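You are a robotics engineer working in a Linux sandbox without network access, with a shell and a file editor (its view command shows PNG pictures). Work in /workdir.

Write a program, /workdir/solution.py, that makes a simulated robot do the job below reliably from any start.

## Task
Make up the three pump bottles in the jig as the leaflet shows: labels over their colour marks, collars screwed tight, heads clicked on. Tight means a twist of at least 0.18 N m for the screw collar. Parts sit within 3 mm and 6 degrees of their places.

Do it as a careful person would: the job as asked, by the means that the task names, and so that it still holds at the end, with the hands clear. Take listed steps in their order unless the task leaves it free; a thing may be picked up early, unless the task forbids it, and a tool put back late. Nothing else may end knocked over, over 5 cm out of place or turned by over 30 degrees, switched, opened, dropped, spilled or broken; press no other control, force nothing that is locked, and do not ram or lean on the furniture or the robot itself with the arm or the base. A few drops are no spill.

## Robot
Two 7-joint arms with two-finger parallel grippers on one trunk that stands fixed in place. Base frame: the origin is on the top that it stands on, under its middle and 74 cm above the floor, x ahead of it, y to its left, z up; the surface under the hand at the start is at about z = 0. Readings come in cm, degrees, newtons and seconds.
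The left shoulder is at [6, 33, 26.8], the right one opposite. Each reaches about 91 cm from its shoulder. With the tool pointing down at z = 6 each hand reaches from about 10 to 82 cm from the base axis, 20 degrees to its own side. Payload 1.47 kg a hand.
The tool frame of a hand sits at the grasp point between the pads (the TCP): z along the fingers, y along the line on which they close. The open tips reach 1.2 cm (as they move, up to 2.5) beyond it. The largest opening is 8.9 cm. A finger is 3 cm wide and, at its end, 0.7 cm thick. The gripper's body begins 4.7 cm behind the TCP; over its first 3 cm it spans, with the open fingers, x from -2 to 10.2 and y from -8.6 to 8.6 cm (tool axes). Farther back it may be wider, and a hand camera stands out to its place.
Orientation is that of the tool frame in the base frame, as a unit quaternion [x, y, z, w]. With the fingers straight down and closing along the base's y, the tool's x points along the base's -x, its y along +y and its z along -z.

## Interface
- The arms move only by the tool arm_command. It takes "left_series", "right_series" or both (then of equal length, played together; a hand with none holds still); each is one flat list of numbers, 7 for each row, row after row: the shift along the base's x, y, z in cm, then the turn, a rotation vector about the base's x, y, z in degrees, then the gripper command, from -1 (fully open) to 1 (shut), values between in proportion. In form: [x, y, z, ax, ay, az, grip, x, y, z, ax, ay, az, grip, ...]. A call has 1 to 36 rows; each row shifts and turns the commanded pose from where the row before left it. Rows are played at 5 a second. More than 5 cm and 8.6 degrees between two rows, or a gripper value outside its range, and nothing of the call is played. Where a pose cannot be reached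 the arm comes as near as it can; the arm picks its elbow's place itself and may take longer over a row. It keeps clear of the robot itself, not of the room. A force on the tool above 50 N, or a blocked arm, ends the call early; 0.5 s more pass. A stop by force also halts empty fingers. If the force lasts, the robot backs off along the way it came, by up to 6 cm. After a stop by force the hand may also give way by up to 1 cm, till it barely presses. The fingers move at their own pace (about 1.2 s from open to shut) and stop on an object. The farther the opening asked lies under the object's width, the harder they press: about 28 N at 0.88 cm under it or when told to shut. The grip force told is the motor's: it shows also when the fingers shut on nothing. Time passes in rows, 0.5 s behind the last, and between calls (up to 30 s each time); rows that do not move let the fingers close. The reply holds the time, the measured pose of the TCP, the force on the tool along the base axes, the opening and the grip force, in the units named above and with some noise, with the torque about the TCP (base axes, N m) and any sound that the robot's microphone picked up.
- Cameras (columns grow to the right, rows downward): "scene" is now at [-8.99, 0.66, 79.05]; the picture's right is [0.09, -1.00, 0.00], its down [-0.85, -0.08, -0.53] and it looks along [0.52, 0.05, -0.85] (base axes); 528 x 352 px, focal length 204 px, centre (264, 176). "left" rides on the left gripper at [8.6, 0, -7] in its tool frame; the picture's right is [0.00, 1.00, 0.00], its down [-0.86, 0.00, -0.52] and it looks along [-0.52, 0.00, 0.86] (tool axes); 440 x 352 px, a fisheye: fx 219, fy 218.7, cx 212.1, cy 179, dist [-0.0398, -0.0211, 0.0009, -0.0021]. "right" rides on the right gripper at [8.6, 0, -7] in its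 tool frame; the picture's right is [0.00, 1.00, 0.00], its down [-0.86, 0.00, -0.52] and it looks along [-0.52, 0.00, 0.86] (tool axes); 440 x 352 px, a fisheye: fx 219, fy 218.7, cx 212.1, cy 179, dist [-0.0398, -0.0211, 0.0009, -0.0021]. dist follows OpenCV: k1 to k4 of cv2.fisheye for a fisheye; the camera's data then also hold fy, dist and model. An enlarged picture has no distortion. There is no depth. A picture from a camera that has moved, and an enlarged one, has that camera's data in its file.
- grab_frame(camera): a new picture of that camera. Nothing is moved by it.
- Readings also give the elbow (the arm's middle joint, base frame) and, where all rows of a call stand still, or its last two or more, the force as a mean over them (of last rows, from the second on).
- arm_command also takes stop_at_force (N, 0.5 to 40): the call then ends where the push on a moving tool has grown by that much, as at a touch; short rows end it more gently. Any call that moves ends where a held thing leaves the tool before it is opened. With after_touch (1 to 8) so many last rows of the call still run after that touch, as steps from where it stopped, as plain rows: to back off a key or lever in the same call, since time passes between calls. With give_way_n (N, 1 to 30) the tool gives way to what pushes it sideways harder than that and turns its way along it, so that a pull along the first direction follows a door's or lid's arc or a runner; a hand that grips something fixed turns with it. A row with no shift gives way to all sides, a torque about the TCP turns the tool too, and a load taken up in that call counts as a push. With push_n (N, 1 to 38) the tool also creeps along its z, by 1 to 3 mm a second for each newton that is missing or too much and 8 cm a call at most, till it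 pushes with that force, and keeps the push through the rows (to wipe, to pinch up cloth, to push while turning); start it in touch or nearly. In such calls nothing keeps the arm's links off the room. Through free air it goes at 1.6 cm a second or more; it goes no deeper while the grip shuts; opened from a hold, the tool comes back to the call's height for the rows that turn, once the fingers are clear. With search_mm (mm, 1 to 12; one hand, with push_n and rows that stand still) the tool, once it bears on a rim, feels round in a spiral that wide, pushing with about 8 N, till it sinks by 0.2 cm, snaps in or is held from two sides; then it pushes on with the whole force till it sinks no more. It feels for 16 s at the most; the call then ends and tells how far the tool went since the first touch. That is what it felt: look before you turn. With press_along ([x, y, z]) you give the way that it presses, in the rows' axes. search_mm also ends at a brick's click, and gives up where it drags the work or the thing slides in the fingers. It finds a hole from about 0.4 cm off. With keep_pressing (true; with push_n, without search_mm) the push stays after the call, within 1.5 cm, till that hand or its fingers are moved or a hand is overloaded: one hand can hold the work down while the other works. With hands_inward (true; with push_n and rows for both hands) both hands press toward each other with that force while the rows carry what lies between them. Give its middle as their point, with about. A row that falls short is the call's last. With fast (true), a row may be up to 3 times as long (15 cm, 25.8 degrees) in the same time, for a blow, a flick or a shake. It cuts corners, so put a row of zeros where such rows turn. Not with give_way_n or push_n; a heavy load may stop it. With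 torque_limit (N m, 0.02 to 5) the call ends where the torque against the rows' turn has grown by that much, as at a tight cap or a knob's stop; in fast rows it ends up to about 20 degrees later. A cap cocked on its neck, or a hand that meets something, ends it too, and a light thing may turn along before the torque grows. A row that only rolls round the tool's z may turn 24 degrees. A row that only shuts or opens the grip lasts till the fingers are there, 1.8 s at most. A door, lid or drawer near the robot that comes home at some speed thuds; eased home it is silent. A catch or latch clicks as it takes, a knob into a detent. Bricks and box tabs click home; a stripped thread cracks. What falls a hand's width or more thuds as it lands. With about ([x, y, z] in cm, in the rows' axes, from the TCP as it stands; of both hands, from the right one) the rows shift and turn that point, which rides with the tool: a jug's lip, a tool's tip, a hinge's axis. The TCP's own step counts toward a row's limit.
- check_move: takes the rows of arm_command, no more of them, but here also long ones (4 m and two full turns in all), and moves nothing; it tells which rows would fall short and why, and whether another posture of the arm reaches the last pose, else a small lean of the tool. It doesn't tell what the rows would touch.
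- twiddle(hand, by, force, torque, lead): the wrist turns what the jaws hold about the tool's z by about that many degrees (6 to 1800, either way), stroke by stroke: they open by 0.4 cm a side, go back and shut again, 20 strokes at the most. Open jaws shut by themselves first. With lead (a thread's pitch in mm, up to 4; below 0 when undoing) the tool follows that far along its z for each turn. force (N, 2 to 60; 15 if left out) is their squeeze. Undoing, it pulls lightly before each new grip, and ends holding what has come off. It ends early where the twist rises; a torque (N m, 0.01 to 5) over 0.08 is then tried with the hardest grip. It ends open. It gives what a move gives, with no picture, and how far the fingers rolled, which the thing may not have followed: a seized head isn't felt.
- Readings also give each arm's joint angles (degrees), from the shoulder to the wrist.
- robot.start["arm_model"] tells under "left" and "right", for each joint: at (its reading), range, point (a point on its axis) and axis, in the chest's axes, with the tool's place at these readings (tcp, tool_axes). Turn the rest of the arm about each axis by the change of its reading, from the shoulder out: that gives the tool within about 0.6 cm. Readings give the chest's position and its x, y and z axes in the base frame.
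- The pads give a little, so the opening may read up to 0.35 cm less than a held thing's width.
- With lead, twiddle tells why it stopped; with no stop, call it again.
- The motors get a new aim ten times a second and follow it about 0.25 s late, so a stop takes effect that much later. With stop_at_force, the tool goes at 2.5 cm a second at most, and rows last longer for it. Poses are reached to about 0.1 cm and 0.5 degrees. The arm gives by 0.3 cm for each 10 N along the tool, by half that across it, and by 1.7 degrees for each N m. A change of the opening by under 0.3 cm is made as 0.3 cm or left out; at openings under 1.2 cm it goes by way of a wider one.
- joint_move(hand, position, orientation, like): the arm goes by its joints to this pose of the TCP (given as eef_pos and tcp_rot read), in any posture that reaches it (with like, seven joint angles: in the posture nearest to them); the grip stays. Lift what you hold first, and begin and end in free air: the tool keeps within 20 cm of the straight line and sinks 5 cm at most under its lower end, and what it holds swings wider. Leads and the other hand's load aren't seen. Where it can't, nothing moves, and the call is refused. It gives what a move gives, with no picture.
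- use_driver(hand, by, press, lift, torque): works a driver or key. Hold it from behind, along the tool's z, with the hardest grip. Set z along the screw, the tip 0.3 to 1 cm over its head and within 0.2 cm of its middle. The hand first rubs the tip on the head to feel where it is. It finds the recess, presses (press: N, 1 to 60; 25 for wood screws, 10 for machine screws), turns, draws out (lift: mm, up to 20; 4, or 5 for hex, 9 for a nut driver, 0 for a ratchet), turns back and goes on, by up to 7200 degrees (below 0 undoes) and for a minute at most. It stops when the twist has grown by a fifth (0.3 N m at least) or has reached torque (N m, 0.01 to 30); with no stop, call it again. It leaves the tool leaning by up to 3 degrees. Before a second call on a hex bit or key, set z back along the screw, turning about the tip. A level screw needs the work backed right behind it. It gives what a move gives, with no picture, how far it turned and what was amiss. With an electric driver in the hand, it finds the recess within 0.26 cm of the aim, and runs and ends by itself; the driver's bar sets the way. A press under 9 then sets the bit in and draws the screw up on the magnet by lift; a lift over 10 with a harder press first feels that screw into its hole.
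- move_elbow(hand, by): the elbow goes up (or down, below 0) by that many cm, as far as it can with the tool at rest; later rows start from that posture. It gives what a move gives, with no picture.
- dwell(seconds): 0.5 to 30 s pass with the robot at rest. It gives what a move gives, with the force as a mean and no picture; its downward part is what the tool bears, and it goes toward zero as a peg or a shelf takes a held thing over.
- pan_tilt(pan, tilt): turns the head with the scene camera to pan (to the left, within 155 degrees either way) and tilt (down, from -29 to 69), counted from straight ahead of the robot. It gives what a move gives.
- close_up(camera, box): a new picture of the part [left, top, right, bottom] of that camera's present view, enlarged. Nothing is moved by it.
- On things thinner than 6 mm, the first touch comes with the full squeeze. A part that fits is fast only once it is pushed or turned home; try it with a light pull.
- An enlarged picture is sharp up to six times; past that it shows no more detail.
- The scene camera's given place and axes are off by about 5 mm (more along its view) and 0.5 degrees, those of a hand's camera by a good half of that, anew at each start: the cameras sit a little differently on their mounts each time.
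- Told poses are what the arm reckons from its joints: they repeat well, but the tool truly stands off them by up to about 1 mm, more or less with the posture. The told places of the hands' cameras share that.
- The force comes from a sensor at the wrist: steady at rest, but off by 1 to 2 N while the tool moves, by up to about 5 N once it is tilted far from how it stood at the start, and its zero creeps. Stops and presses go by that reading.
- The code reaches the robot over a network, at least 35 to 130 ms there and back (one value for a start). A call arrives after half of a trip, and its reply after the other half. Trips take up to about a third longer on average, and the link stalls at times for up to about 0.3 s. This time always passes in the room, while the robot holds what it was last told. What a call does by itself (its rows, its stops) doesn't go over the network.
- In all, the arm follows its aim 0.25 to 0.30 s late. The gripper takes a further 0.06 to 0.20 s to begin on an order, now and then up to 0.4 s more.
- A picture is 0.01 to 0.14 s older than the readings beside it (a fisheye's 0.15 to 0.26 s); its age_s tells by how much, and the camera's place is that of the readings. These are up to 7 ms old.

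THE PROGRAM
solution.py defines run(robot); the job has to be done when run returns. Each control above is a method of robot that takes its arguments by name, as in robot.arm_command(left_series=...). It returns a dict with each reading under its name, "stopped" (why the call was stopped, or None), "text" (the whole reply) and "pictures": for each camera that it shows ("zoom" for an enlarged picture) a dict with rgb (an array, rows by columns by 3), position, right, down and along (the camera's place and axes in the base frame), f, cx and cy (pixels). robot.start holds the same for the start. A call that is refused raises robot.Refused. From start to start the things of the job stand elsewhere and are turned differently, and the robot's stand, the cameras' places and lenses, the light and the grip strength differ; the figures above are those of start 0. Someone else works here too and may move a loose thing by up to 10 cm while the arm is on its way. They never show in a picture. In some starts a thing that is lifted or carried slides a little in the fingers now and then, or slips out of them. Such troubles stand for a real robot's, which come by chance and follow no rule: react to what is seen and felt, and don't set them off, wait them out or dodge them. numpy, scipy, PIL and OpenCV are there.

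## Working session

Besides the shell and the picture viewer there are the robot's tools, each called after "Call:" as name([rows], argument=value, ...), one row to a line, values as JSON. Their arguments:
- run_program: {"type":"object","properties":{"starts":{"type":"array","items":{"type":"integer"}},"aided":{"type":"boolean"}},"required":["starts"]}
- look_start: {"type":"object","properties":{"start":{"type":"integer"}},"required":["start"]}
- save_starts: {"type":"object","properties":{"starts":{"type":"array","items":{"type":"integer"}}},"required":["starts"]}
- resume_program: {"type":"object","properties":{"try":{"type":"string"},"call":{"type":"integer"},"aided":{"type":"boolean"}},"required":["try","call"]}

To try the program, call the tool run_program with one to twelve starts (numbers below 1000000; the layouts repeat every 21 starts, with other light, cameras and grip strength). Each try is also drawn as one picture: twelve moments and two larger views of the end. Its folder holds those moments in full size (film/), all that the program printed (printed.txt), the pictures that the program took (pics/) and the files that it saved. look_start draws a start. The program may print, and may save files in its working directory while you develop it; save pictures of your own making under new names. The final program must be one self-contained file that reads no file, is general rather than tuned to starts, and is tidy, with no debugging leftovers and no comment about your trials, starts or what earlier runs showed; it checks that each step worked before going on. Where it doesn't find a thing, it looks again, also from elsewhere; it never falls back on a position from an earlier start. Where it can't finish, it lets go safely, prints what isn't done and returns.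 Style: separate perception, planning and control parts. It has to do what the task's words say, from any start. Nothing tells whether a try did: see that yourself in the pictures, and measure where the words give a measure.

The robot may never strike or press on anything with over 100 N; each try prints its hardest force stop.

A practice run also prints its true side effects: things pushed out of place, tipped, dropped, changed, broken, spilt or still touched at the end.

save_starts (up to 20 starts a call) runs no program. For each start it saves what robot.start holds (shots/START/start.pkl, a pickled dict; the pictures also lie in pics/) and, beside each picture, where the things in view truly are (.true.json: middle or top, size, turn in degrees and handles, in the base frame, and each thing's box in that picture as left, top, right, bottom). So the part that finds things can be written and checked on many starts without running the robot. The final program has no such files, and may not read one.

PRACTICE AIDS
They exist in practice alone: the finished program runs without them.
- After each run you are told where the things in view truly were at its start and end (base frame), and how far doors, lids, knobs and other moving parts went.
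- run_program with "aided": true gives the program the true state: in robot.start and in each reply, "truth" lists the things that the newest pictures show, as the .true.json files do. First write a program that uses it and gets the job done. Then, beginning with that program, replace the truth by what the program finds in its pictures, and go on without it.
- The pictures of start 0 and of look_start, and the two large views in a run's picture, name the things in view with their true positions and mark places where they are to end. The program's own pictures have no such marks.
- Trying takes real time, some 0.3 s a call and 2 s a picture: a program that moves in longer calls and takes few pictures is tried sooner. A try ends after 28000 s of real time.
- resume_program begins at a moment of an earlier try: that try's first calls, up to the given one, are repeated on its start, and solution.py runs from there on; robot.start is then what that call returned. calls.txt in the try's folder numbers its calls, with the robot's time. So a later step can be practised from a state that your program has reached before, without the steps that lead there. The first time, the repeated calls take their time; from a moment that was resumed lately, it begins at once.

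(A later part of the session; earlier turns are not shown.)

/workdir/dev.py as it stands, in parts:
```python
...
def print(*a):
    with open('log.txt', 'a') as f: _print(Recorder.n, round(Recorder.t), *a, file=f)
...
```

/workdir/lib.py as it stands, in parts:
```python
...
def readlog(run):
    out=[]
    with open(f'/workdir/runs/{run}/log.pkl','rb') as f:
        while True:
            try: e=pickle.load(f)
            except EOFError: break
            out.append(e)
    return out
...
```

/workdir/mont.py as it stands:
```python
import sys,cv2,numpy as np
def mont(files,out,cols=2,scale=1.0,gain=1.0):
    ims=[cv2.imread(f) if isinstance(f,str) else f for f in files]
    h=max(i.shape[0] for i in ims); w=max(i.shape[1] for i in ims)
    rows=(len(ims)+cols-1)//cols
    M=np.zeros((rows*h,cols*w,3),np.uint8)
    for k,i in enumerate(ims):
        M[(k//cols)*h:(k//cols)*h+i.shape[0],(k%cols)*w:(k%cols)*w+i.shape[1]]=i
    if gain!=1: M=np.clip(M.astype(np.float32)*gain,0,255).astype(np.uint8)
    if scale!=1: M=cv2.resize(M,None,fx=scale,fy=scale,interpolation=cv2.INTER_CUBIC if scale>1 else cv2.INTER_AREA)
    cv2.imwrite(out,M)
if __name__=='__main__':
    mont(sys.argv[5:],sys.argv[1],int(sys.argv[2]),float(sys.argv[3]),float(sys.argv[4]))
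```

Call:
run_program(starts=[104,105,106,107,108,109,110,111,112,113,114,115])

```text
start 104: the program ran to its end; ended at 1580 s after 990 calls; force stops 0; side effects: none; picture: runs/030_start104/film.png
truly, at the start (base frame, cm): pink refill bottle middle [15.1, 5.7, 2.2], turned -65.0 degrees; pump insert middle [46.0, 37.5, 7.7], turned -90.0 degrees; green refill bottle middle [24.2, 32.8, 6.3], turned 47.0 degrees; pump insert middle [46.0, 31.5, 7.7], turned -90.0 degrees; blue refill bottle middle [49.8, 8.0, 6.3], turned 140.0 degrees; pump insert middle [46.0, 25.5, 7.7], turned -90.0 degrees; screw collar middle [48.3, -23.3, 1.8], turned 175.0 degrees; pump head middle [29.4, 8.7, 2.2], turned -147.0 degrees; screw collar middle [48.3, -13.2, 1.8], turned -85.0 degrees; pump head middle [43.5, -17.3, 2.2], turned -168.0 degrees; screw collar middle [49.3, -28.0, 1.8], turned 3.0 degrees; pump head middle [30.6, -29.7, 2.2], turned -161.0 degrees; bottle jig middle [39.0, 4.5, 3.1], turned -90.0 degrees; pump kit board middle [37.0, 4.5, 5.2], turned -90.0 degrees; pump bottle leaflet middle [64.7, 5.7, 13.3], turned -89.0 degrees
truly, at the end (base frame, cm): pink refill bottle middle [39.0, 13.0, 7.7], turned -90.0 degrees; pump insert middle [39.0, 13.0, 10.5], turned -127.0 degrees; green refill bottle middle [39.0, 4.5, 7.7], turned -91.0 degrees; pump insert middle [39.0, 4.5, 10.5], turned -128.0 degrees; blue refill bottle middle [39.0, -4.0, 7.7], turned -90.0 degrees; pump insert middle [39.0, -4.0, 10.5], turned -127.0 degrees; screw collar middle [39.0, -4.0, 12.7], turned -12.0 degrees; pump head middle [37.9, 13.0, 16.8], turned -91.0 degrees; screw collar middle [39.0, 4.5, 12.7], turned 92.0 degrees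; pump head middle [38.0, -4.0, 16.8], turned -91.0 degrees; screw collar middle [39.0, 13.0, 12.7], turned -103.0 degrees; pump head middle [37.9, 4.5, 16.7], turned -91.0 degrees; bottle jig middle [39.0, 4.5, 3.1], turned -90.0 degrees; pump kit board middle [37.0, 4.5, 5.2], turned -90.0 degrees
All three bottles are made up.

start 105: the program ran to its end; ended at 1460 s after 913 calls; force stops 0; side effects: none; picture: runs/030_start105/film.png
truly, at the start (base frame, cm): pink refill bottle middle [30.7, 2.8, 6.3], turned 91.0 degrees; pump insert middle [46.0, 37.5, 7.7], turned -90.0 degrees; green refill bottle middle [39.2, 36.2, 6.3], turned 52.0 degrees; pump insert middle [46.0, 31.5, 7.7], turned -90.0 degrees; blue refill bottle middle [42.9, -20.0, 6.3], turned 77.0 degrees; pump insert middle [46.0, 25.5, 7.7], turned -90.0 degrees; screw collar middle [35.3, -15.2, 1.8], turned 165.0 degrees; pump head middle [25.7, 11.5, 2.2], turned 42.0 degrees; screw collar middle [25.4, -13.8, 1.8], turned -81.0 degrees; pump head middle [22.2, -1.6, 2.2], turned -37.0 degrees; screw collar middle [43.7, -33.1, 1.6], turned 171.0 degrees; pump head middle [34.2, -31.1, 2.2], turned -35.0 degrees; bottle jig middle [39.0, 4.5, 3.1], turned -90.0 degrees; pump kit board middle [37.0, 4.5, 5.2], turned -90.0 degrees; pump bottle leaflet middle [63.6, 5.3, 13.3], turned -90.0 degrees
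truly, at the end (base frame, cm): pink refill bottle middle [39.0, 13.0, 7.7], turned -90.0 degrees; pump insert middle [39.0, 13.0, 10.5], turned -127.0 degrees; green refill bottle middle [39.0, 4.5, 7.7], turned -90.0 degrees; pump insert middle [39.0, 4.5, 10.5], turned -132.0 degrees; blue refill bottle middle [39.0, -4.0, 7.7], turned -90.0 degrees; pump insert middle [39.0, -4.0, 10.5], turned -126.0 degrees; screw collar middle [39.0, 4.5, 12.7], turned -6.0 degrees; pump head middle [38.0, 13.0, 16.7], turned -89.0 degrees; screw collar middle [39.0, -4.0, 12.7], turned 106.0 degrees; pump head middle [37.9, -4.0, 16.7], turned -89.0 degrees; screw collar middle [39.0, 13.0, 12.7], turned 56.0 degrees; pump head middle [38.0, 4.5, 16.8], turned -90.0 degrees; bottle jig middle [39.0, 4.5, 3.1], turned -90.0 degrees; pump kit board middle [37.0, 4.5, 5.2], turned -90.0 degrees; pump bottle leaflet middle [63.6, 5.3, 13.3], turned -90.0 degrees
Setback: the left hand was stopped in row 5 (left hand): the held thing left the tool; the commanded pose is now the measured one.
All three bottles are made up.

start 106: the program ran to its end; ended at 1302 s after 808 calls; force stops 0; side effects: none; picture: runs/030_start106/film.png
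truly, at the start (base frame, cm): pink refill bottle middle [26.8, 7.2, 6.3], turned -46.0 degrees; pump insert middle [46.0, 17.5, 7.7], turned -90.0 degrees; green refill bottle middle [24.8, -2.3, 6.3], turned 141.0 degrees; pump insert middle [46.0, 11.5, 7.7], turned -90.0 degrees; blue refill bottle middle [42.6, -35.5, 6.3], turned 158.0 degrees; pump insert middle [46.0, 5.5, 7.7], turned -90.0 degrees; screw collar middle [21.5, -37.3, 1.6], turned 151.0 degrees; pump head middle [20.7, -54.0, 1.3], turned -154.0 degrees; screw collar middle [46.2, -49.2, 1.8], turned -42.0 degrees; pump head middle [32.8, -39.0, 2.2], turned 117.0 degrees; screw collar middle [36.1, -53.6, 1.4], turned 162.0 degrees; pump head middle [49.5, -29.9, 2.2], turned 70.0 degrees; pump bottle leaflet middle [64.6, -12.7, 13.3], turned -90.0 degrees; bottle jig middle [39.0, -15.5, 3.1], turned -90.0 degrees; pump kit board middle [37.0, -15.5, 5.2], turned -90.0 degrees
truly, at the end (base frame, cm): pink refill bottle middle [39.0, -7.0, 7.7], turned -90.0 degrees; pump insert middle [39.0, -6.9, 10.5], turned -126.0 degrees; green refill bottle middle [39.0, -15.5, 7.7], turned -91.0 degrees; pump insert middle [39.0, -15.5, 10.5], turned -113.0 degrees; blue refill bottle middle [39.0, -24.0, 7.7], turned -90.0 degrees; pump insert middle [39.0, -24.0, 10.5], turned -126.0 degrees; screw collar middle [39.0, -24.0, 12.7], turned -104.0 degrees; pump head middle [37.9, -15.5, 16.8], turned -90.0 degrees; screw collar middle [39.0, -15.5, 12.7], turned 165.0 degrees; pump head middle [38.0, -24.0, 16.8], turned -90.0 degrees; screw collar middle [39.0, -7.0, 12.7], turned 48.0 degrees; pump head middle [37.9, -6.9, 16.7], turned -92.0 degrees; bottle jig middle [39.0, -15.5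, 3.1], turned -90.0 degrees; pump kit board middle [37.0, -15.5, 5.2], turned -90.0 degrees
All three bottles are made up.

start 107: the program ran to its end; ended at 1369 s after 889 calls; force stops 0; side effects: none; picture: runs/030_start107/film.png
truly, at the start (base frame, cm): pink refill bottle middle [26.7, 29.5, 2.8], turned 3.0 degrees; pump insert middle [46.0, 17.5, 7.7], turned -90.0 degrees; green refill bottle middle [37.9, 6.9, 6.3], turned 75.0 degrees; pump insert middle [46.0, 11.5, 7.7], turned -90.0 degrees; blue refill bottle middle [49.3, -46.7, 6.3], turned 162.0 degrees; pump insert middle [46.0, 5.5, 7.7], turned -90.0 degrees; screw collar middle [49.5, -15.7, 1.8], turned -145.0 degrees; pump head middle [25.4, -16.2, 2.2], turned 129.0 degrees; screw collar middle [38.0, -38.1, 1.8], turned 165.0 degrees; pump head middle [48.4, -25.9, 2.2], turned -49.0 degrees; screw collar middle [24.7, -40.6, 1.8], turned -175.0 degrees; pump head middle [25.8, -50.7, 2.2], turned 43.0 degrees; bottle jig middle [39.0, -15.5, 3.1], turned -90.0 degrees; pump kit board middle [37.0, -15.5, 5.2], turned -90.0 degrees; pump bottle leaflet middle [64.0, -15.5, 13.3], turned -90.0 degrees
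truly, at the end (base frame, cm): pink refill bottle middle [39.1, -7.0, 7.7], turned -90.0 degrees; pump insert middle [39.1, -6.9, 10.5], turned -113.0 degrees; green refill bottle middle [39.0, -15.5, 7.7], turned -91.0 degrees; pump insert middle [39.0, -15.5, 10.5], turned -118.0 degrees; blue refill bottle middle [39.0, -24.0, 7.7], turned -90.0 degrees; pump insert middle [39.0, -24.0, 10.5], turned -136.0 degrees; screw collar middle [39.0, -15.5, 12.7], turned 32.0 degrees; pump head middle [38.0, -15.4, 16.7], turned -92.0 degrees; screw collar middle [39.0, -24.0, 12.7], turned -3.0 degrees; pump head middle [37.9, -24.0, 16.8], turned -90.0 degrees; screw collar middle [39.1, -7.0, 12.7], turned -2.0 degrees; pump head middle [38.0, -6.9, 16.7], turned -90.0 degrees; bottle jig middle [39.0, -15.5, 3.1], turned -90.0 degrees; pump kit board middle [37.0, -15.5, 5.2], turned -90.0 degrees
All three bottles are made up.

start 108: the program ran to its end; ended at 1482 s after 939 calls; force stops 0; side effects: none; picture: runs/030_start108/film.png
truly, at the start (base frame, cm): pink refill bottle middle [21.4, 21.5, 6.3], turned -141.0 degrees; pump insert middle [41.0, 32.5, 7.7], turned -90.0 degrees; green refill bottle middle [24.0, 45.4, 2.8], turned -178.0 degrees; pump insert middle [41.0, 26.5, 7.7], turned -90.0 degrees; blue refill bottle middle [25.3, 1.1, 6.3], turned -65.0 degrees; pump insert middle [41.0, 20.5, 7.7], turned -90.0 degrees; screw collar middle [41.5, -31.7, 1.8], turned 143.0 degrees; pump head middle [17.2, 7.6, 2.2], turned -46.0 degrees; screw collar middle [44.4, 0.0, 1.8], turned 52.0 degrees; pump head middle [21.7, -7.3, 2.2], turned 141.0 degrees; screw collar middle [33.4, -38.3, 1.5], turned 96.0 degrees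; pump head middle [32.2, -29.7, 2.2], turned -154.0 degrees; bottle jig middle [34.0, -0.5, 3.1], turned -90.0 degrees; pump bottle leaflet middle [59.0, -2.9, 13.3], turned -88.0 degrees; pump kit board middle [32.0, -0.5, 5.2], turned -90.0 degrees
truly, at the end (base frame, cm): pink refill bottle middle [34.0, 8.0, 7.7], turned -91.0 degrees; pump insert middle [34.0, 8.0, 10.5], turned -131.0 degrees; green refill bottle middle [34.0, -0.5, 7.7], turned -90.0 degrees; pump insert middle [34.0, -0.4, 10.5], turned -125.0 degrees; blue refill bottle middle [34.0, -9.0, 7.7], turned -90.0 degrees; pump insert middle [34.0, -9.0, 10.5], turned -126.0 degrees; screw collar middle [34.0, -9.0, 12.7], turned 16.0 degrees; pump head middle [33.0, -0.4, 16.8], turned -90.0 degrees; screw collar middle [34.0, 8.0, 12.7], turned -154.0 degrees; pump head middle [33.0, -9.0, 16.7], turned -92.0 degrees; screw collar middle [34.0, -0.5, 12.7], turned 5.0 degrees; pump head middle [32.9, 8.0, 16.8], turned -92.0 degrees; bottle jig middle [34.0, -0.5, 3.1], turned -90.0 degrees
All three bottles are made up.

start 109: the program ran to its end; ended at 1579 s after 1024 calls; force stops 0; side effects: none; picture: runs/030_start109/film.png
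truly, at the start (base frame, cm): pink refill bottle middle [34.0, 12.3, 6.3], turned -150.0 degrees; pump insert middle [46.0, 27.5, 7.7], turned -90.0 degrees; green refill bottle middle [49.6, 39.0, 2.2], turned -20.0 degrees; pump insert middle [46.0, 21.5, 7.7], turned -90.0 degrees; blue refill bottle middle [45.5, -37.8, 6.3], turned 79.0 degrees; pump insert middle [46.0, 15.5, 7.7], turned -90.0 degrees; screw collar middle [35.8, -43.5, 1.5], turned -79.0 degrees; pump head middle [15.7, -4.9, 1.3], turned 47.0 degrees; screw collar middle [26.4, -14.5, 1.8], turned 55.0 degrees; pump head middle [24.4, -36.4, 2.2], turned -10.0 degrees; screw collar middle [52.9, -30.4, 1.5], turned -73.0 degrees; pump head middle [37.9, -31.3, 2.2], turned -139.0 degrees; bottle jig middle [39.0, -5.5, 3.1], turned -90.0 degrees; pump kit board middle [37.0, -5.5, 5.2], turned -90.0 degrees; pump bottle leaflet middle [64.2, -5.2, 13.3], turned -91.0 degrees
truly, at the end (base frame, cm): pink refill bottle middle [39.0, 3.0, 7.7], turned -90.0 degrees; pump insert middle [39.0, 3.0, 10.5], turned -112.0 degrees; green refill bottle middle [39.0, -5.5, 7.7], turned -90.0 degrees; pump insert middle [39.1, -5.5, 10.5], turned -122.0 degrees; blue refill bottle middle [39.0, -14.0, 7.7], turned -91.0 degrees; pump insert middle [39.1, -14.1, 10.5], turned -130.0 degrees; screw collar middle [39.0, -14.0, 12.7], turned 163.0 degrees; pump head middle [38.0, -14.0, 16.9], turned -91.0 degrees; screw collar middle [39.0, 3.0, 12.7], turned -104.0 degrees; pump head middle [37.9, 3.0, 16.7], turned -92.0 degrees; screw collar middle [39.0, -5.5, 12.7], turned 133.0 degrees; pump head middle [38.0, -5.5, 16.8], turned -91.0 degrees
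All three bottles are made up.

start 110: the program ran to its end; ended at 1561 s after 937 calls; force stops 0; side effects: none; picture: runs/030_start110/film.png
truly, at the start (base frame, cm): pink refill bottle middle [22.0, -9.7, 6.3], turned -7.0 degrees; pump insert middle [41.0, 12.5, 7.7], turned -90.0 degrees; green refill bottle middle [43.7, 24.1, 2.2], turned 24.0 degrees; pump insert middle [41.0, 6.5, 7.7], turned -90.0 degrees; blue refill bottle middle [45.0, -39.5, 6.3], turned -50.0 degrees; pump insert middle [41.0, 0.5, 7.7], turned -90.0 degrees; screw collar middle [43.3, -18.3, 1.8], turned 172.0 degrees; pump head middle [46.2, -24.6, 2.2], turned 166.0 degrees; screw collar middle [38.5, -39.5, 1.8], turned -10.0 degrees; pump head middle [39.0, -51.9, 2.2], turned 7.0 degrees; screw collar middle [16.0, -41.5, 1.5], turned -143.0 degrees; pump head middle [18.7, -56.1, 2.2], turned 55.0 degrees; bottle jig middle [34.0, -20.5, 3.1], turned -90.0 degrees; pump kit board middle [32.0, -20.5, 5.2], turned -90.0 degrees; pump bottle leaflet middle [59.5, -21.4, 13.3], turned -89.0 degrees
truly, at the end (base frame, cm): pink refill bottle middle [34.0, -12.0, 7.7], turned -90.0 degrees; pump insert middle [34.0, -12.0, 10.5], turned -127.0 degrees; green refill bottle middle [34.0, -20.5, 7.7], turned -90.0 degrees; pump insert middle [34.0, -20.5, 10.5], turned -116.0 degrees; blue refill bottle middle [34.0, -29.0, 7.7], turned -90.0 degrees; pump insert middle [34.0, -28.9, 10.5], turned -120.0 degrees; screw collar middle [34.0, -12.0, 12.7], turned -23.0 degrees; pump head middle [32.9, -12.0, 16.7], turned -92.0 degrees; screw collar middle [34.0, -20.5, 12.7], turned -170.0 degrees; pump head middle [32.9, -20.5, 16.7],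 turned -89.0 degrees; screw collar middle [34.0, -29.0, 12.7], turned -37.0 degrees; pump head middle [32.9, -28.9, 16.8], turned -92.0 degrees; bottle jig middle [34.0, -20.5, 3.1], turned -90.0 degrees; pump kit board middle [32.0, -20.5, 5.2], turned -90.0 degrees; pump bottle leaflet middle [59.5, -21.4, 13.3], turned -89.0 degrees
All three bottles are made up.

start 111: the program ran to its end; ended at 1566 s after 989 calls; force stops 0; side effects: none; picture: runs/030_start111/film.png
truly, at the start (base frame, cm): pink refill bottle middle [29.5, 16.7, 6.3], turned -113.0 degrees; pump insert middle [46.0, 37.5, 7.7], turned -90.0 degrees; green refill bottle middle [41.1, 36.3, 6.3], turned 88.0 degrees; pump insert middle [46.0, 31.5, 7.7], turned -90.0 degrees; blue refill bottle middle [36.8, -13.8, 6.3], turned 87.0 degrees; pump insert middle [46.0, 25.5, 7.7], turned -90.0 degrees; screw collar middle [49.6, -28.4, 1.8], turned -170.0 degrees; pump head middle [31.0, -29.1, 2.2], turned -31.0 degrees; screw collar middle [28.5, 0.2, 1.8], turned -6.0 degrees; pump head middle [40.3, -34.7, 1.3], turned -85.0 degrees; screw collar middle [48.4, -33.8, 1.4], turned -124.0 degrees; pump head middle [20.2, 0.9, 1.3], turned -146.0 degrees; bottle jig middle [39.0, 4.5, 3.1], turned -90.0 degrees; pump kit board middle [37.0, 4.5, 5.2], turned -90.0 degrees; pump bottle leaflet middle [64.3, -0.9, 13.3], turned -92.0 degrees
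truly, at the end (base frame, cm): pink refill bottle middle [39.0, 13.0, 7.7], turned -90.0 degrees; pump insert middle [39.1, 13.0, 10.5], turned -122.0 degrees; green refill bottle middle [39.0, 4.5, 7.7], turned -90.0 degrees; pump insert middle [39.0, 4.5, 10.5], turned -121.0 degrees; blue refill bottle middle [39.0, -4.0, 7.7], turned -90.0 degrees; pump insert middle [39.0, -4.0, 10.5], turned -127.0 degrees; screw collar middle [39.0, -4.0, 12.7], turned 70.0 degrees; pump head middle [38.0, -4.0, 16.7], turned -91.0 degrees; screw collar middle [39.0, 13.0, 12.7], turned -173.0 degrees; pump head middle [37.9, 4.5, 16.7], turned -92.0 degrees; screw collar middle [39.0, 4.5, 12.7], turned 112.0 degrees; pump head middle [38.0, 13.0, 16.7], turned -91.0 degrees; bottle jig middle [39.0, 4.5, 3.1], turned -90.0 degrees; pump kit board middle [37.0, 4.5, 5.2], turned -90.0 degrees
Setback: the green bottle is no longer where it was.
Setback: the left hand was stopped in row 5 (left hand): the held thing left the tool; the commanded pose is now the measured one.
All three bottles are made up.

start 112: the program ran to its end; ended at 1373 s after 859 calls; force stops 0; side effects: none; picture: runs/030_start112/film.png
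truly, at the start (base frame, cm): pink refill bottle middle [29.9, -6.8, 6.3], turned -121.0 degrees; pump insert middle [46.0, 17.5, 7.7], turned -90.0 degrees; green refill bottle middle [36.4, 19.3, 6.3], turned 151.0 degrees; pump insert middle [46.0, 11.5, 7.7], turned -90.0 degrees; blue refill bottle middle [44.0, -41.3, 6.3], turned 21.0 degrees; pump insert middle [46.0, 5.5, 7.7], turned -90.0 degrees; screw collar middle [42.1, -47.6, 1.8], turned -2.0 degrees; pump head middle [35.6, -43.1, 2.2], turned -58.0 degrees; screw collar middle [34.3, -53.6, 1.4], turned 168.0 degrees; pump head middle [30.2, -16.2, 2.2], turned -30.0 degrees; screw collar middle [49.0, -22.8, 1.8], turned 149.0 degrees; pump head middle [26.6, -41.4, 2.2], turned 43.0 degrees; pump bottle leaflet middle [64.1, -14.5, 13.3], turned -92.0 degrees; bottle jig middle [39.0, -15.5, 3.1], turned -90.0 degrees; pump kit board middle [37.0, -15.5, 5.2], turned -90.0 degrees
truly, at the end (base frame, cm): pink refill bottle middle [39.0, -7.0, 7.7], turned -90.0 degrees; pump insert middle [39.0, -7.0, 10.5], turned -128.0 degrees; green refill bottle middle [39.0, -15.5, 7.7], turned -90.0 degrees; pump insert middle [39.0, -15.5, 10.5], turned -127.0 degrees; blue refill bottle middle [39.0, -24.0, 7.7], turned -90.0 degrees; pump insert middle [39.0, -23.9, 10.5], turned -114.0 degrees; screw collar middle [39.0, -24.0, 12.7], turned -163.0 degrees; pump head middle [38.0, -7.0, 16.7], turned -91.0 degrees; screw collar middle [39.0, -7.0, 12.7], turned 47.0 degrees; pump head middle [38.0, -15.5, 16.7], turned -92.0 degrees; screw collar middle [39.0, -15.5, 12.7], turned -57.0 degrees; pump head middle [38.0, -23.9, 16.7], turned -91.0 degrees; bottle jig middle [39.0, -15.5,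 3.1], turned -90.0 degrees; pump kit board middle [37.0, -15.5, 5.2], turned -90.0 degrees
Setback: the collar is not where it was.
All three bottles are made up.

start 113: the program ran to its end; ended at 1484 s after 900 calls; force stops 0; side effects: none; picture: runs/030_start113/film.png
truly, at the start (base frame, cm): pink refill bottle middle [27.2, -0.7, 6.3], turned 20.0 degrees; pump insert middle [46.0, 17.5, 7.7], turned -90.0 degrees; green refill bottle middle [28.5, -11.2, 6.3], turned 83.0 degrees; pump insert middle [46.0, 11.5, 7.7], turned -90.0 degrees; blue refill bottle middle [47.8, -19.3, 6.3], turned -149.0 degrees; pump insert middle [46.0, 5.5, 7.7], turned -90.0 degrees; screw collar middle [47.4, -45.1, 1.8], turned 53.0 degrees; pump head middle [44.8, -37.9, 2.2], turned -125.0 degrees; screw collar middle [23.2, -41.0, 1.8], turned 59.0 degrees; pump head middle [41.0, -53.9, 1.3], turned -95.0 degrees; screw collar middle [29.7, -43.8, 1.8], turned -55.0 degrees; pump head middle [15.4, -27.1, 1.3], turned 95.0 degrees; pump bottle leaflet middle [64.1, -12.8, 13.3], turned -91.0 degrees; bottle jig middle [39.0, -15.5, 3.1], turned -90.0 degrees; pump kit board middle [37.0, -15.5, 5.2], turned -90.0 degrees
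truly, at the end (base frame, cm): pink refill bottle middle [39.0, -7.0, 7.7], turned -90.0 degrees; pump insert middle [39.1, -7.0, 10.5], turned 155.0 degrees; green refill bottle middle [39.0, -15.5, 7.7], turned -90.0 degrees; pump insert middle [39.0, -15.5, 10.5], turned -116.0 degrees; blue refill bottle middle [39.0, -24.0, 7.7], turned -90.0 degrees; pump insert middle [39.0, -24.1, 10.5], turned -116.0 degrees; screw collar middle [39.0, -7.0, 12.7], turned -83.0 degrees; pump head middle [38.0, -15.5, 16.8], turned -89.0 degrees; screw collar middle [39.0, -24.0, 12.7], turned -140.0 degrees; pump head middle [38.0, -24.0, 16.7], turned -93.0 degrees; screw collar middle [39.0, -15.5, 12.7], turned 161.0 degrees; pump head middle [38.0, -7.0, 16.7], turned -90.0 degrees; bottle jig middle [39.0, -15.5, 3.1], turned -90.0 degrees; pump kit board middle [37.0, -15.5, 5.2], turned -90.0 degrees
All three bottles are made up.

start 114: the program ran to its end; ended at 1397 s after 918 calls; force stops 0; side effects: none; picture: runs/030_start114/film.png
truly, at the start (base frame, cm): pink refill bottle middle [38.8, 21.7, 6.3], turned 89.0 degrees; pump insert middle [46.0, 27.5, 7.7], turned -90.0 degrees; green refill bottle middle [37.6, 14.0, 6.3], turned 86.0 degrees; pump insert middle [46.0, 21.5, 7.7], turned -90.0 degrees; blue refill bottle middle [39.3, -30.6, 6.3], turned 67.0 degrees; pump insert middle [46.0, 15.5, 7.7], turned -90.0 degrees; screw collar middle [26.5, -41.1, 1.8], turned 90.0 degrees; pump head middle [24.4, -15.9, 2.2], turned 67.0 degrees; screw collar middle [41.1, -41.9, 1.8], turned -152.0 degrees; pump head middle [47.4, -36.6, 2.2], turned -4.0 degrees; screw collar middle [30.5, -18.8, 1.8], turned -30.0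 degrees; pump head middle [27.7, -33.0, 2.2], turned 105.0 degrees; bottle jig middle [39.0, -5.5, 3.1], turned -90.0 degrees; pump kit board middle [37.0, -5.5, 5.2], turned -90.0 degrees; pump bottle leaflet middle [64.6, -4.5, 13.3], turned -90.0 degrees
truly, at the end (base frame, cm): pink refill bottle middle [39.0, 3.0, 7.7], turned -90.0 degrees; pump insert middle [39.0, 2.9, 10.5], turned -122.0 degrees; green refill bottle middle [39.0, -5.5, 7.7], turned -89.0 degrees; pump insert middle [39.0, -5.6, 10.5], turned -120.0 degrees; blue refill bottle middle [39.0, -14.0, 7.7], turned -90.0 degrees; pump insert middle [39.0, -14.0, 10.5], turned -98.0 degrees; screw collar middle [39.0, -14.0, 12.7], turned -99.0 degrees; pump head middle [38.0, -14.0, 16.7], turned -90.0 degrees; screw collar middle [39.0, 3.0, 12.7], turned 107.0 degrees; pump head middle [37.9, 3.0, 16.7], turned -93.0 degrees; screw collar middle [39.0, -5.5, 12.7], turned 155.0 degrees; pump head middle [38.0, -5.6, 16.7], turned -90.0 degrees
Setback: the collar is not where it was.
All three bottles are made up.

start 115: the program ran to its end; ended at 1976 s after 1256 calls; force stops 0; side effects: none; picture: runs/030_start115/film.png
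truly, at the start (base frame, cm): pink refill bottle middle [24.6, 33.3, 6.3], turned 64.0 degrees; pump insert middle [46.0, 37.5, 7.7], turned -90.0 degrees; green refill bottle middle [40.0, 33.2, 6.3], turned 95.0 degrees; pump insert middle [46.0, 31.5, 7.7], turned -90.0 degrees; blue refill bottle middle [49.4, -23.7, 6.3], turned 154.0 degrees; pump insert middle [46.0, 25.5, 7.7], turned -90.0 degrees; screw collar middle [20.9, 9.6, 1.4], turned 72.0 degrees; pump head middle [37.1, -14.7, 2.2], turned 125.0 degrees; screw collar middle [43.6, -14.3, 1.8], turned 62.0 degrees; pump head middle [24.1, -11.7, 2.2], turned -12.0 degrees; screw collar middle [21.3, -1.8, 1.6], turned 109.0 degrees; pump head middle [39.2, -33.1, 1.3], turned 168.0 degrees; bottle jig middle [39.0, 4.5, 3.1], turned -90.0 degrees; pump bottle leaflet middle [64.1, 2.6, 13.3], turned -88.0 degrees; pump kit board middle [37.0, 4.5, 5.2], turned -90.0 degrees
truly, at the end (base frame, cm): pink refill bottle middle [39.0, 12.9, 7.7], turned -90.0 degrees; pump insert middle [39.0, 13.0, 10.5], turned -128.0 degrees; green refill bottle middle [39.0, 4.5, 7.7], turned -90.0 degrees; pump insert middle [39.0, 4.5, 10.5], turned -130.0 degrees; blue refill bottle middle [39.0, -4.1, 7.7], turned -90.0 degrees; pump insert middle [39.0, -4.1, 10.5], turned -103.0 degrees; screw collar middle [39.0, 12.9, 12.7], turned -168.0 degrees; pump head middle [38.0, 4.5, 16.7], turned -91.0 degrees; screw collar middle [39.0, -4.1, 12.7], turned 178.0 degrees; pump head middle [37.9, -4.1, 16.9], turned -91.0 degrees; screw collar middle [39.0, 4.5, 12.7], turned -16.0 degrees; pump head middle [37.9, 13.0, 16.8], turned -90.0 degrees; bottle jig middle [39.0, 4.5, 3.1], turned -90.0 degrees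; pump kit board middle [37.0, 4.5, 5.2], turned -90.0 degrees
Setback: the collar does not go into its place.
Setback: the right arm was stopped on its way: stopped (right hand): the held thing left the tool; the commanded pose is now the measured one.
Setback: the head is not in its place.
All three bottles are made up.
```

```bash
cd /workdir && md5sum solution.py final_030.py && ls runs/030_start115 && ls runs/030_start115/film | head -20 && head -c 1500 runs/030_start115/calls.txt; for s in $(seq 104 115); do echo "== $s: $(grep -ciE 'click|snap' runs/030_start$s/calls.txt) click lines; $(grep -ciE 'thud|crack' runs/030_start$s/calls.txt) thud/crack; $(grep -c 'torque_limit' runs/030_start$s/calls.txt) torque"; done
```

```text
099d8c02fd4f2f609519a3b14d37ee6f  solution.py
099d8c02fd4f2f609519a3b14d37ee6f  final_030.py
calls.txt
film
film.png
pics
printed.txt
solution.py
00_0s.png
01_43s.png
02_90s.png
03_162s.png
04_247s.png
05_382s.png
06_649s.png
07_832s.png
08_1025s.png
09_1305s.png
10_1608s.png
11_1976s.png
1 0.1 s grab_frame
2 2.8 s joint_move
3 5.0 s joint_move
4 7.1 s joint_move
5 10.2 s joint_move
6 12.6 s joint_move
7 13.8 s dwell
8 13.9 s close_up
9 14.0 s grab_frame
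10 15.2 s joint_move
11 17.6 s joint_move
12 18.7 s dwell
13 18.8 s close_up
14 19.0 s grab_frame
15 21.5 s joint_move
16 22.6 s dwell
17 22.8 s close_up
18 22.9 s grab_frame
19 25.0 s joint_move
20 27.1 s joint_move
21 29.0 s joint_move
22 31.0 s joint_move
23 32.1 s dwell
24 32.3 s close_up
25 32.4 s grab_frame
26 35.4 s joint_move
27 37.1 s joint_move
28 39.5 s joint_move
29 40.7 s dwell
30 40.8 s close_up
31 41.0 s grab_frame
32 43.4 s joint_move
33 44.6 s dwell
34 44.7 s close_up
35 44.9 s grab_frame
36 47.1 s joint_move
37 48.3 s dwell
38 48.4 s close_up
39 48.6 s grab_frame
40 50.7 s joint_move
41 52.7 s joint_move
42 54.7 s joint_move
43 56.7 s joint_move
44 57.8 s dwell
45 57.9 s close_up
46 58.1 s grab_frame
47 59.9 s joint_move
48 61.0 s dwell
49 61.2 s close_up
50 63.1 s joint_move
51 64.9 s joint_move
52 66.9 s joint_move
53 68.0 s dwell
54 68.2 s grab_frame
55 71.5 s joint_move
56 72.7 s dwell
57 72.8 s grab_frame
58 75.0 s joint_move
59 76.1 s dwell
60 76.3 s grab_frame
61 77.8 s joint_move
62 80.5 s joint_move
63 83.2 s joint_move
64 84.3 s dwell
65 84.5 s grab_frame
66 87.4 s joint_move
67 90.0 s joint_move
68 91.2 s dwell
69 91.4 s grab_frame
70 93.2 s joint_move
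71 94.8 s joint_move
72 97.0 s joint_move
73 98.8 s joint_move
74 100.0 s dwell
75 100.2 s grab_frame
76 102.8 s joint_move
77 103.== 104: 0 click lines; 0 thud/crack; 0 torque
== 105: 0 click lines; 0 thud/crack; 0 torque
== 106: 0 click lines; 0 thud/crack; 0 torque
== 107: 0 click lines; 0 thud/crack; 0 torque
== 108: 0 click lines; 0 thud/crack; 0 torque
== 109: 0 click lines; 0 thud/crack; 0 torque
== 110: 0 click lines; 0 thud/crack; 0 torque
== 111: 0 click lines; 0 thud/crack; 0 torque
== 112: 0 click lines; 0 thud/crack; 0 torque
== 113: 0 click lines; 0 thud/crack; 0 torque
== 114: 0 click lines; 0 thud/crack; 0 torque
== 115: 0 click lines; 0 thud/crack; 0 torque
```

View /workdir/runs/030_start115/film.png

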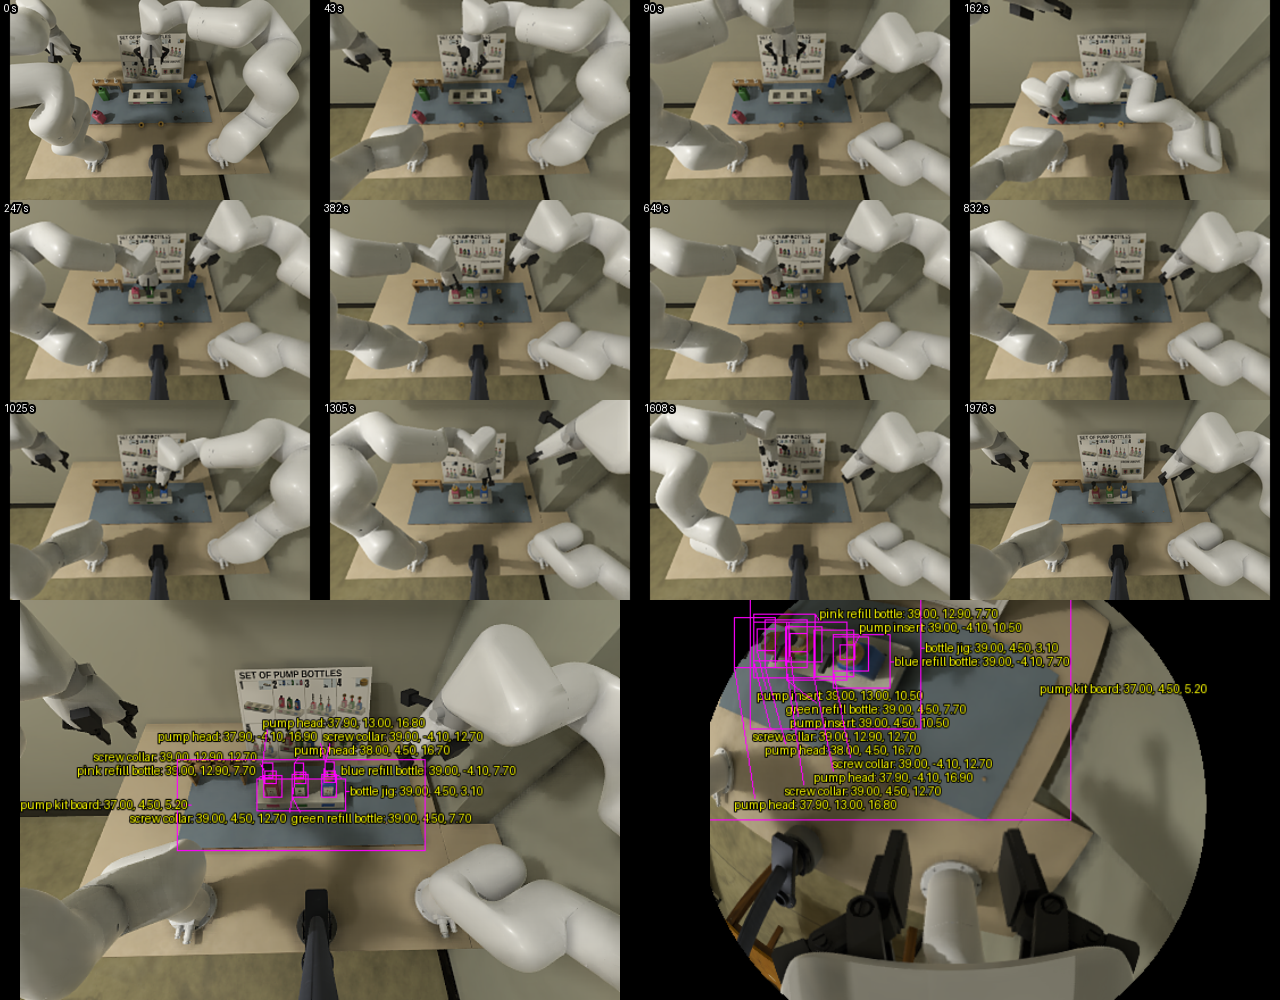

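```bash
cd /workdir && ls runs/030_start115/pics | tail -16; cat > t81.py <<'EOF'
import glob,cv2,numpy as np
rows=[]
for s in (109,115,105,111):
    fs=sorted(glob.glob(f'runs/030_start{s}/pics/*zoom*.png'),key=lambda f:int(f.split('/')[-1].split('_')[0]))
    print(s,len(fs),[f.split('/')[-1] for f in fs[-6:]])
    ims=[cv2.resize(cv2.imread(f),(260,260)) for f in fs[-6:]]
    if len(ims)==6:
        im=np.hstack(ims); cv2.putText(im,str(s),(4,18),0,.6,(0,255,255),2); rows.append(im)
if rows: cv2.imwrite('v/end030.png',np.vstack(rows))
EOF
python3 t81.py
cat > t82.py <<'EOF'
from lib import *
import os
for d in sorted(glob.glob('runs/029_*')):
    run=os.path.basename(d)
    log=[e for e in readlog(run) if e[0]!='note']
    clicks=sum(any(s in (r.get('heard') or '') for s in('snap','click')) for _,_,r in log if isinstance(r,dict))
    last={}
    for _,_,r in log:
        if isinstance(r,dict):
            for t in r.get('truth') or []:
                if 'pump head' in t['name'] and 16<t['centre'][2]<18: last[round(t['centre'][1]/4)]=t['centre'][2]
    print(run,'clicks',clicks,sorted(last.values()))
    del log
EOF
python3 t82.py
```

```text
965_zoom.json
965_zoom.png
969_zoom.json
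969_zoom.png
972_zoom.json
972_zoom.png
976_zoom.json
976_zoom.png
981_zoom.json
981_zoom.png
993_zoom.json
993_zoom.png
997_zoom.json
997_zoom.png
998_zoom.json
998_zoom.png
109 141 ['1078_zoom.png', '1079_zoom.png', '1080_zoom.png', '1083_zoom.png', '1084_zoom.png', '1085_zoom.png']
115 164 ['1288_zoom.png', '1289_zoom.png', '1290_zoom.png', '1298_zoom.png', '1314_zoom.png', '1321_zoom.png']
105 139 ['964_zoom.png', '965_zoom.png', '966_zoom.png', '969_zoom.png', '970_zoom.png', '971_zoom.png']
111 170 ['1040_zoom.png', '1041_zoom.png', '1042_zoom.png', '1049_zoom.png', '1050_zoom.png', '1051_zoom.png']
029_start100 clicks 3 [16.7, 16.8, 16.8, 16.9, 17.6]
029_start101 clicks 0 []
029_start102 clicks 0 []
029_start103 clicks 3 [16.7, 16.7, 16.8, 16.8]
029_start64 clicks 0 []
029_start70 clicks 0 []
029_start80 clicks 3 [16.7, 16.7, 16.8, 16.8]
029_start81 clicks 3 [16.7, 16.8, 16.8, 16.8]
029_start96 clicks 3 [16.7, 16.8, 16.8, 17.4]
029_start97 clicks 3 [16.5, 16.7, 16.7, 16.8, 16.8, 17.0]
029_start98 clicks 0 []
029_start99 clicks 2 [16.7, 16.8]
```

View /workdir/v/end030.png

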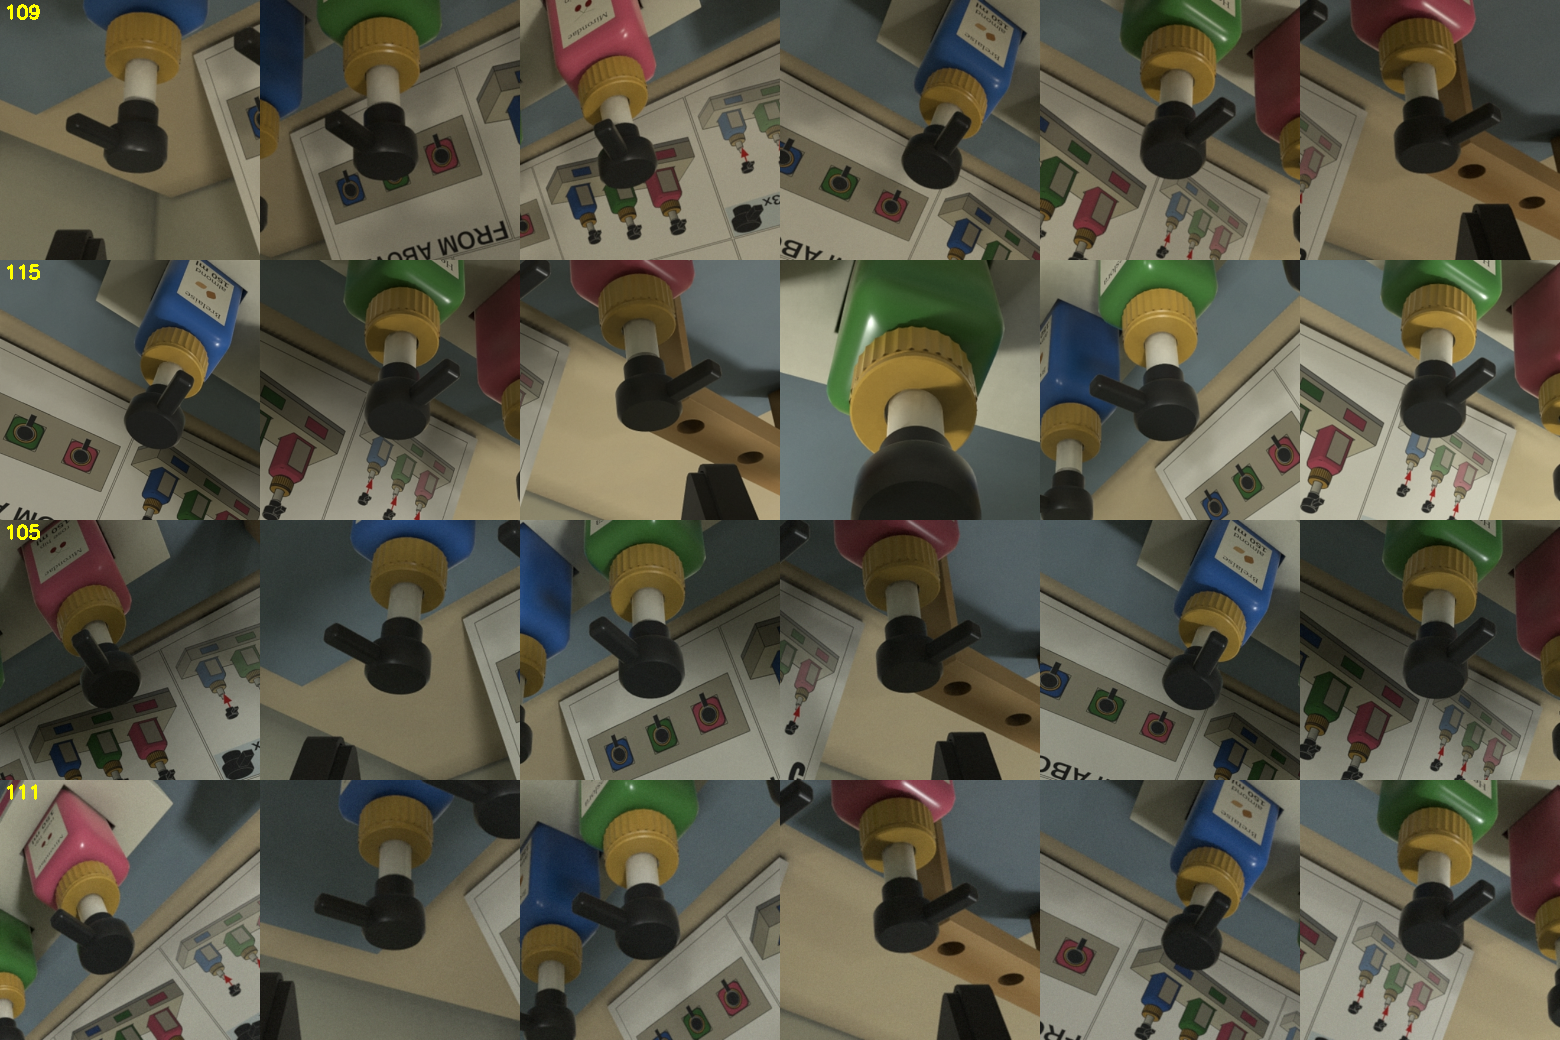

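```bash
cd /workdir && cat > t83.py <<'EOF'
# head height at / after each click in aided logs
from lib import *
import os
for d in sorted(glob.glob('runs/02[4-9]_*')):
    run=os.path.basename(d)
    if not os.path.exists(d+'/log.pkl'): continue
    log=[e for e in readlog(run) if e[0]!='note']
    if not any(isinstance(r,dict) and r.get('truth') for _,_,r in log[:20]): continue
    out=[]
    for n,(name,kw,r) in enumerate(log):
        if isinstance(r,dict) and any(s in (r.get('heard') or '') for s in('snap','click')):
            hand='left' if 'left_series' in kw else 'right'; p=r[hand+'_eef_pos']; zs=[]
            for _,_,q in log[n:]:
                if isinstance(q,dict) and q.get('pictures'):
                    for t in q.get('truth') or []:
                        if 'pump head' in t['name'] and math.dist(t['centre'][:2],p[:2])<2 and (not zs or zs[-1]!=t['centre'][2]): zs.append(t['centre'][2])
            out.append(zs)
    if out: print(run,out)
    del log
EOF
timeout 550 python3 t83.py
```

```text
024_start41 [[16.7], [16.7], [16.7, 16.8]]
024_start43 [[16.7], [16.7], [16.7]]
024_start44 [[16.7], [16.8], [16.8]]
024_start48 [[16.7], [16.7], [16.7]]
024_start53 [[16.7], [16.7], [16.7]]
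024_start54 [[16.7], [16.7], [16.7]]
024_start56 [[16.9], [16.7], [16.7]]
024_start57 [[16.7], [16.8], [16.8]]
024_start58 [[16.7, 16.8, 16.7], [16.8], [16.7]]
024_start60 [[16.8, 16.7], [16.8], [16.7]]
024_start61 [[16.7], [16.7], [16.9]]
025_start66 [[16.8], [16.7], [16.7]]
025_start71 [[16.7], [16.7, 16.8], [16.8]]
025_start72 [[16.7], [16.7], [16.7]]
025_start78 [[16.8], [16.7], [16.8]]
028_start63 [[16.7], [16.7], [16.9]]
028_start68 [[16.8], [16.7], [16.7]]
028_start70 [[16.7]]
028_start73 [[16.7, 16.8], [16.7], [16.8]]
028_start76 [[16.7, 16.8], [16.7], [16.7]]
028_start94 [[16.7], [16.7], [16.7]]
028_start95 [[16.8], [16.8], [16.7]]
029_start100 [[16.8, 16.9, 16.8], [16.7], [16.8]]
029_start103 [[16.7], [16.7], [16.7, 16.8]]
029_start80 [[16.7], [16.7], [16.8]]
029_start81 [[16.8], [16.7], [16.8]]
029_start96 [[16.8], [16.7], [16.7, 16.8]]
029_start97 [[16.8], [16.7], [16.8]]
029_start99 [[16.7], [16.8]]
```

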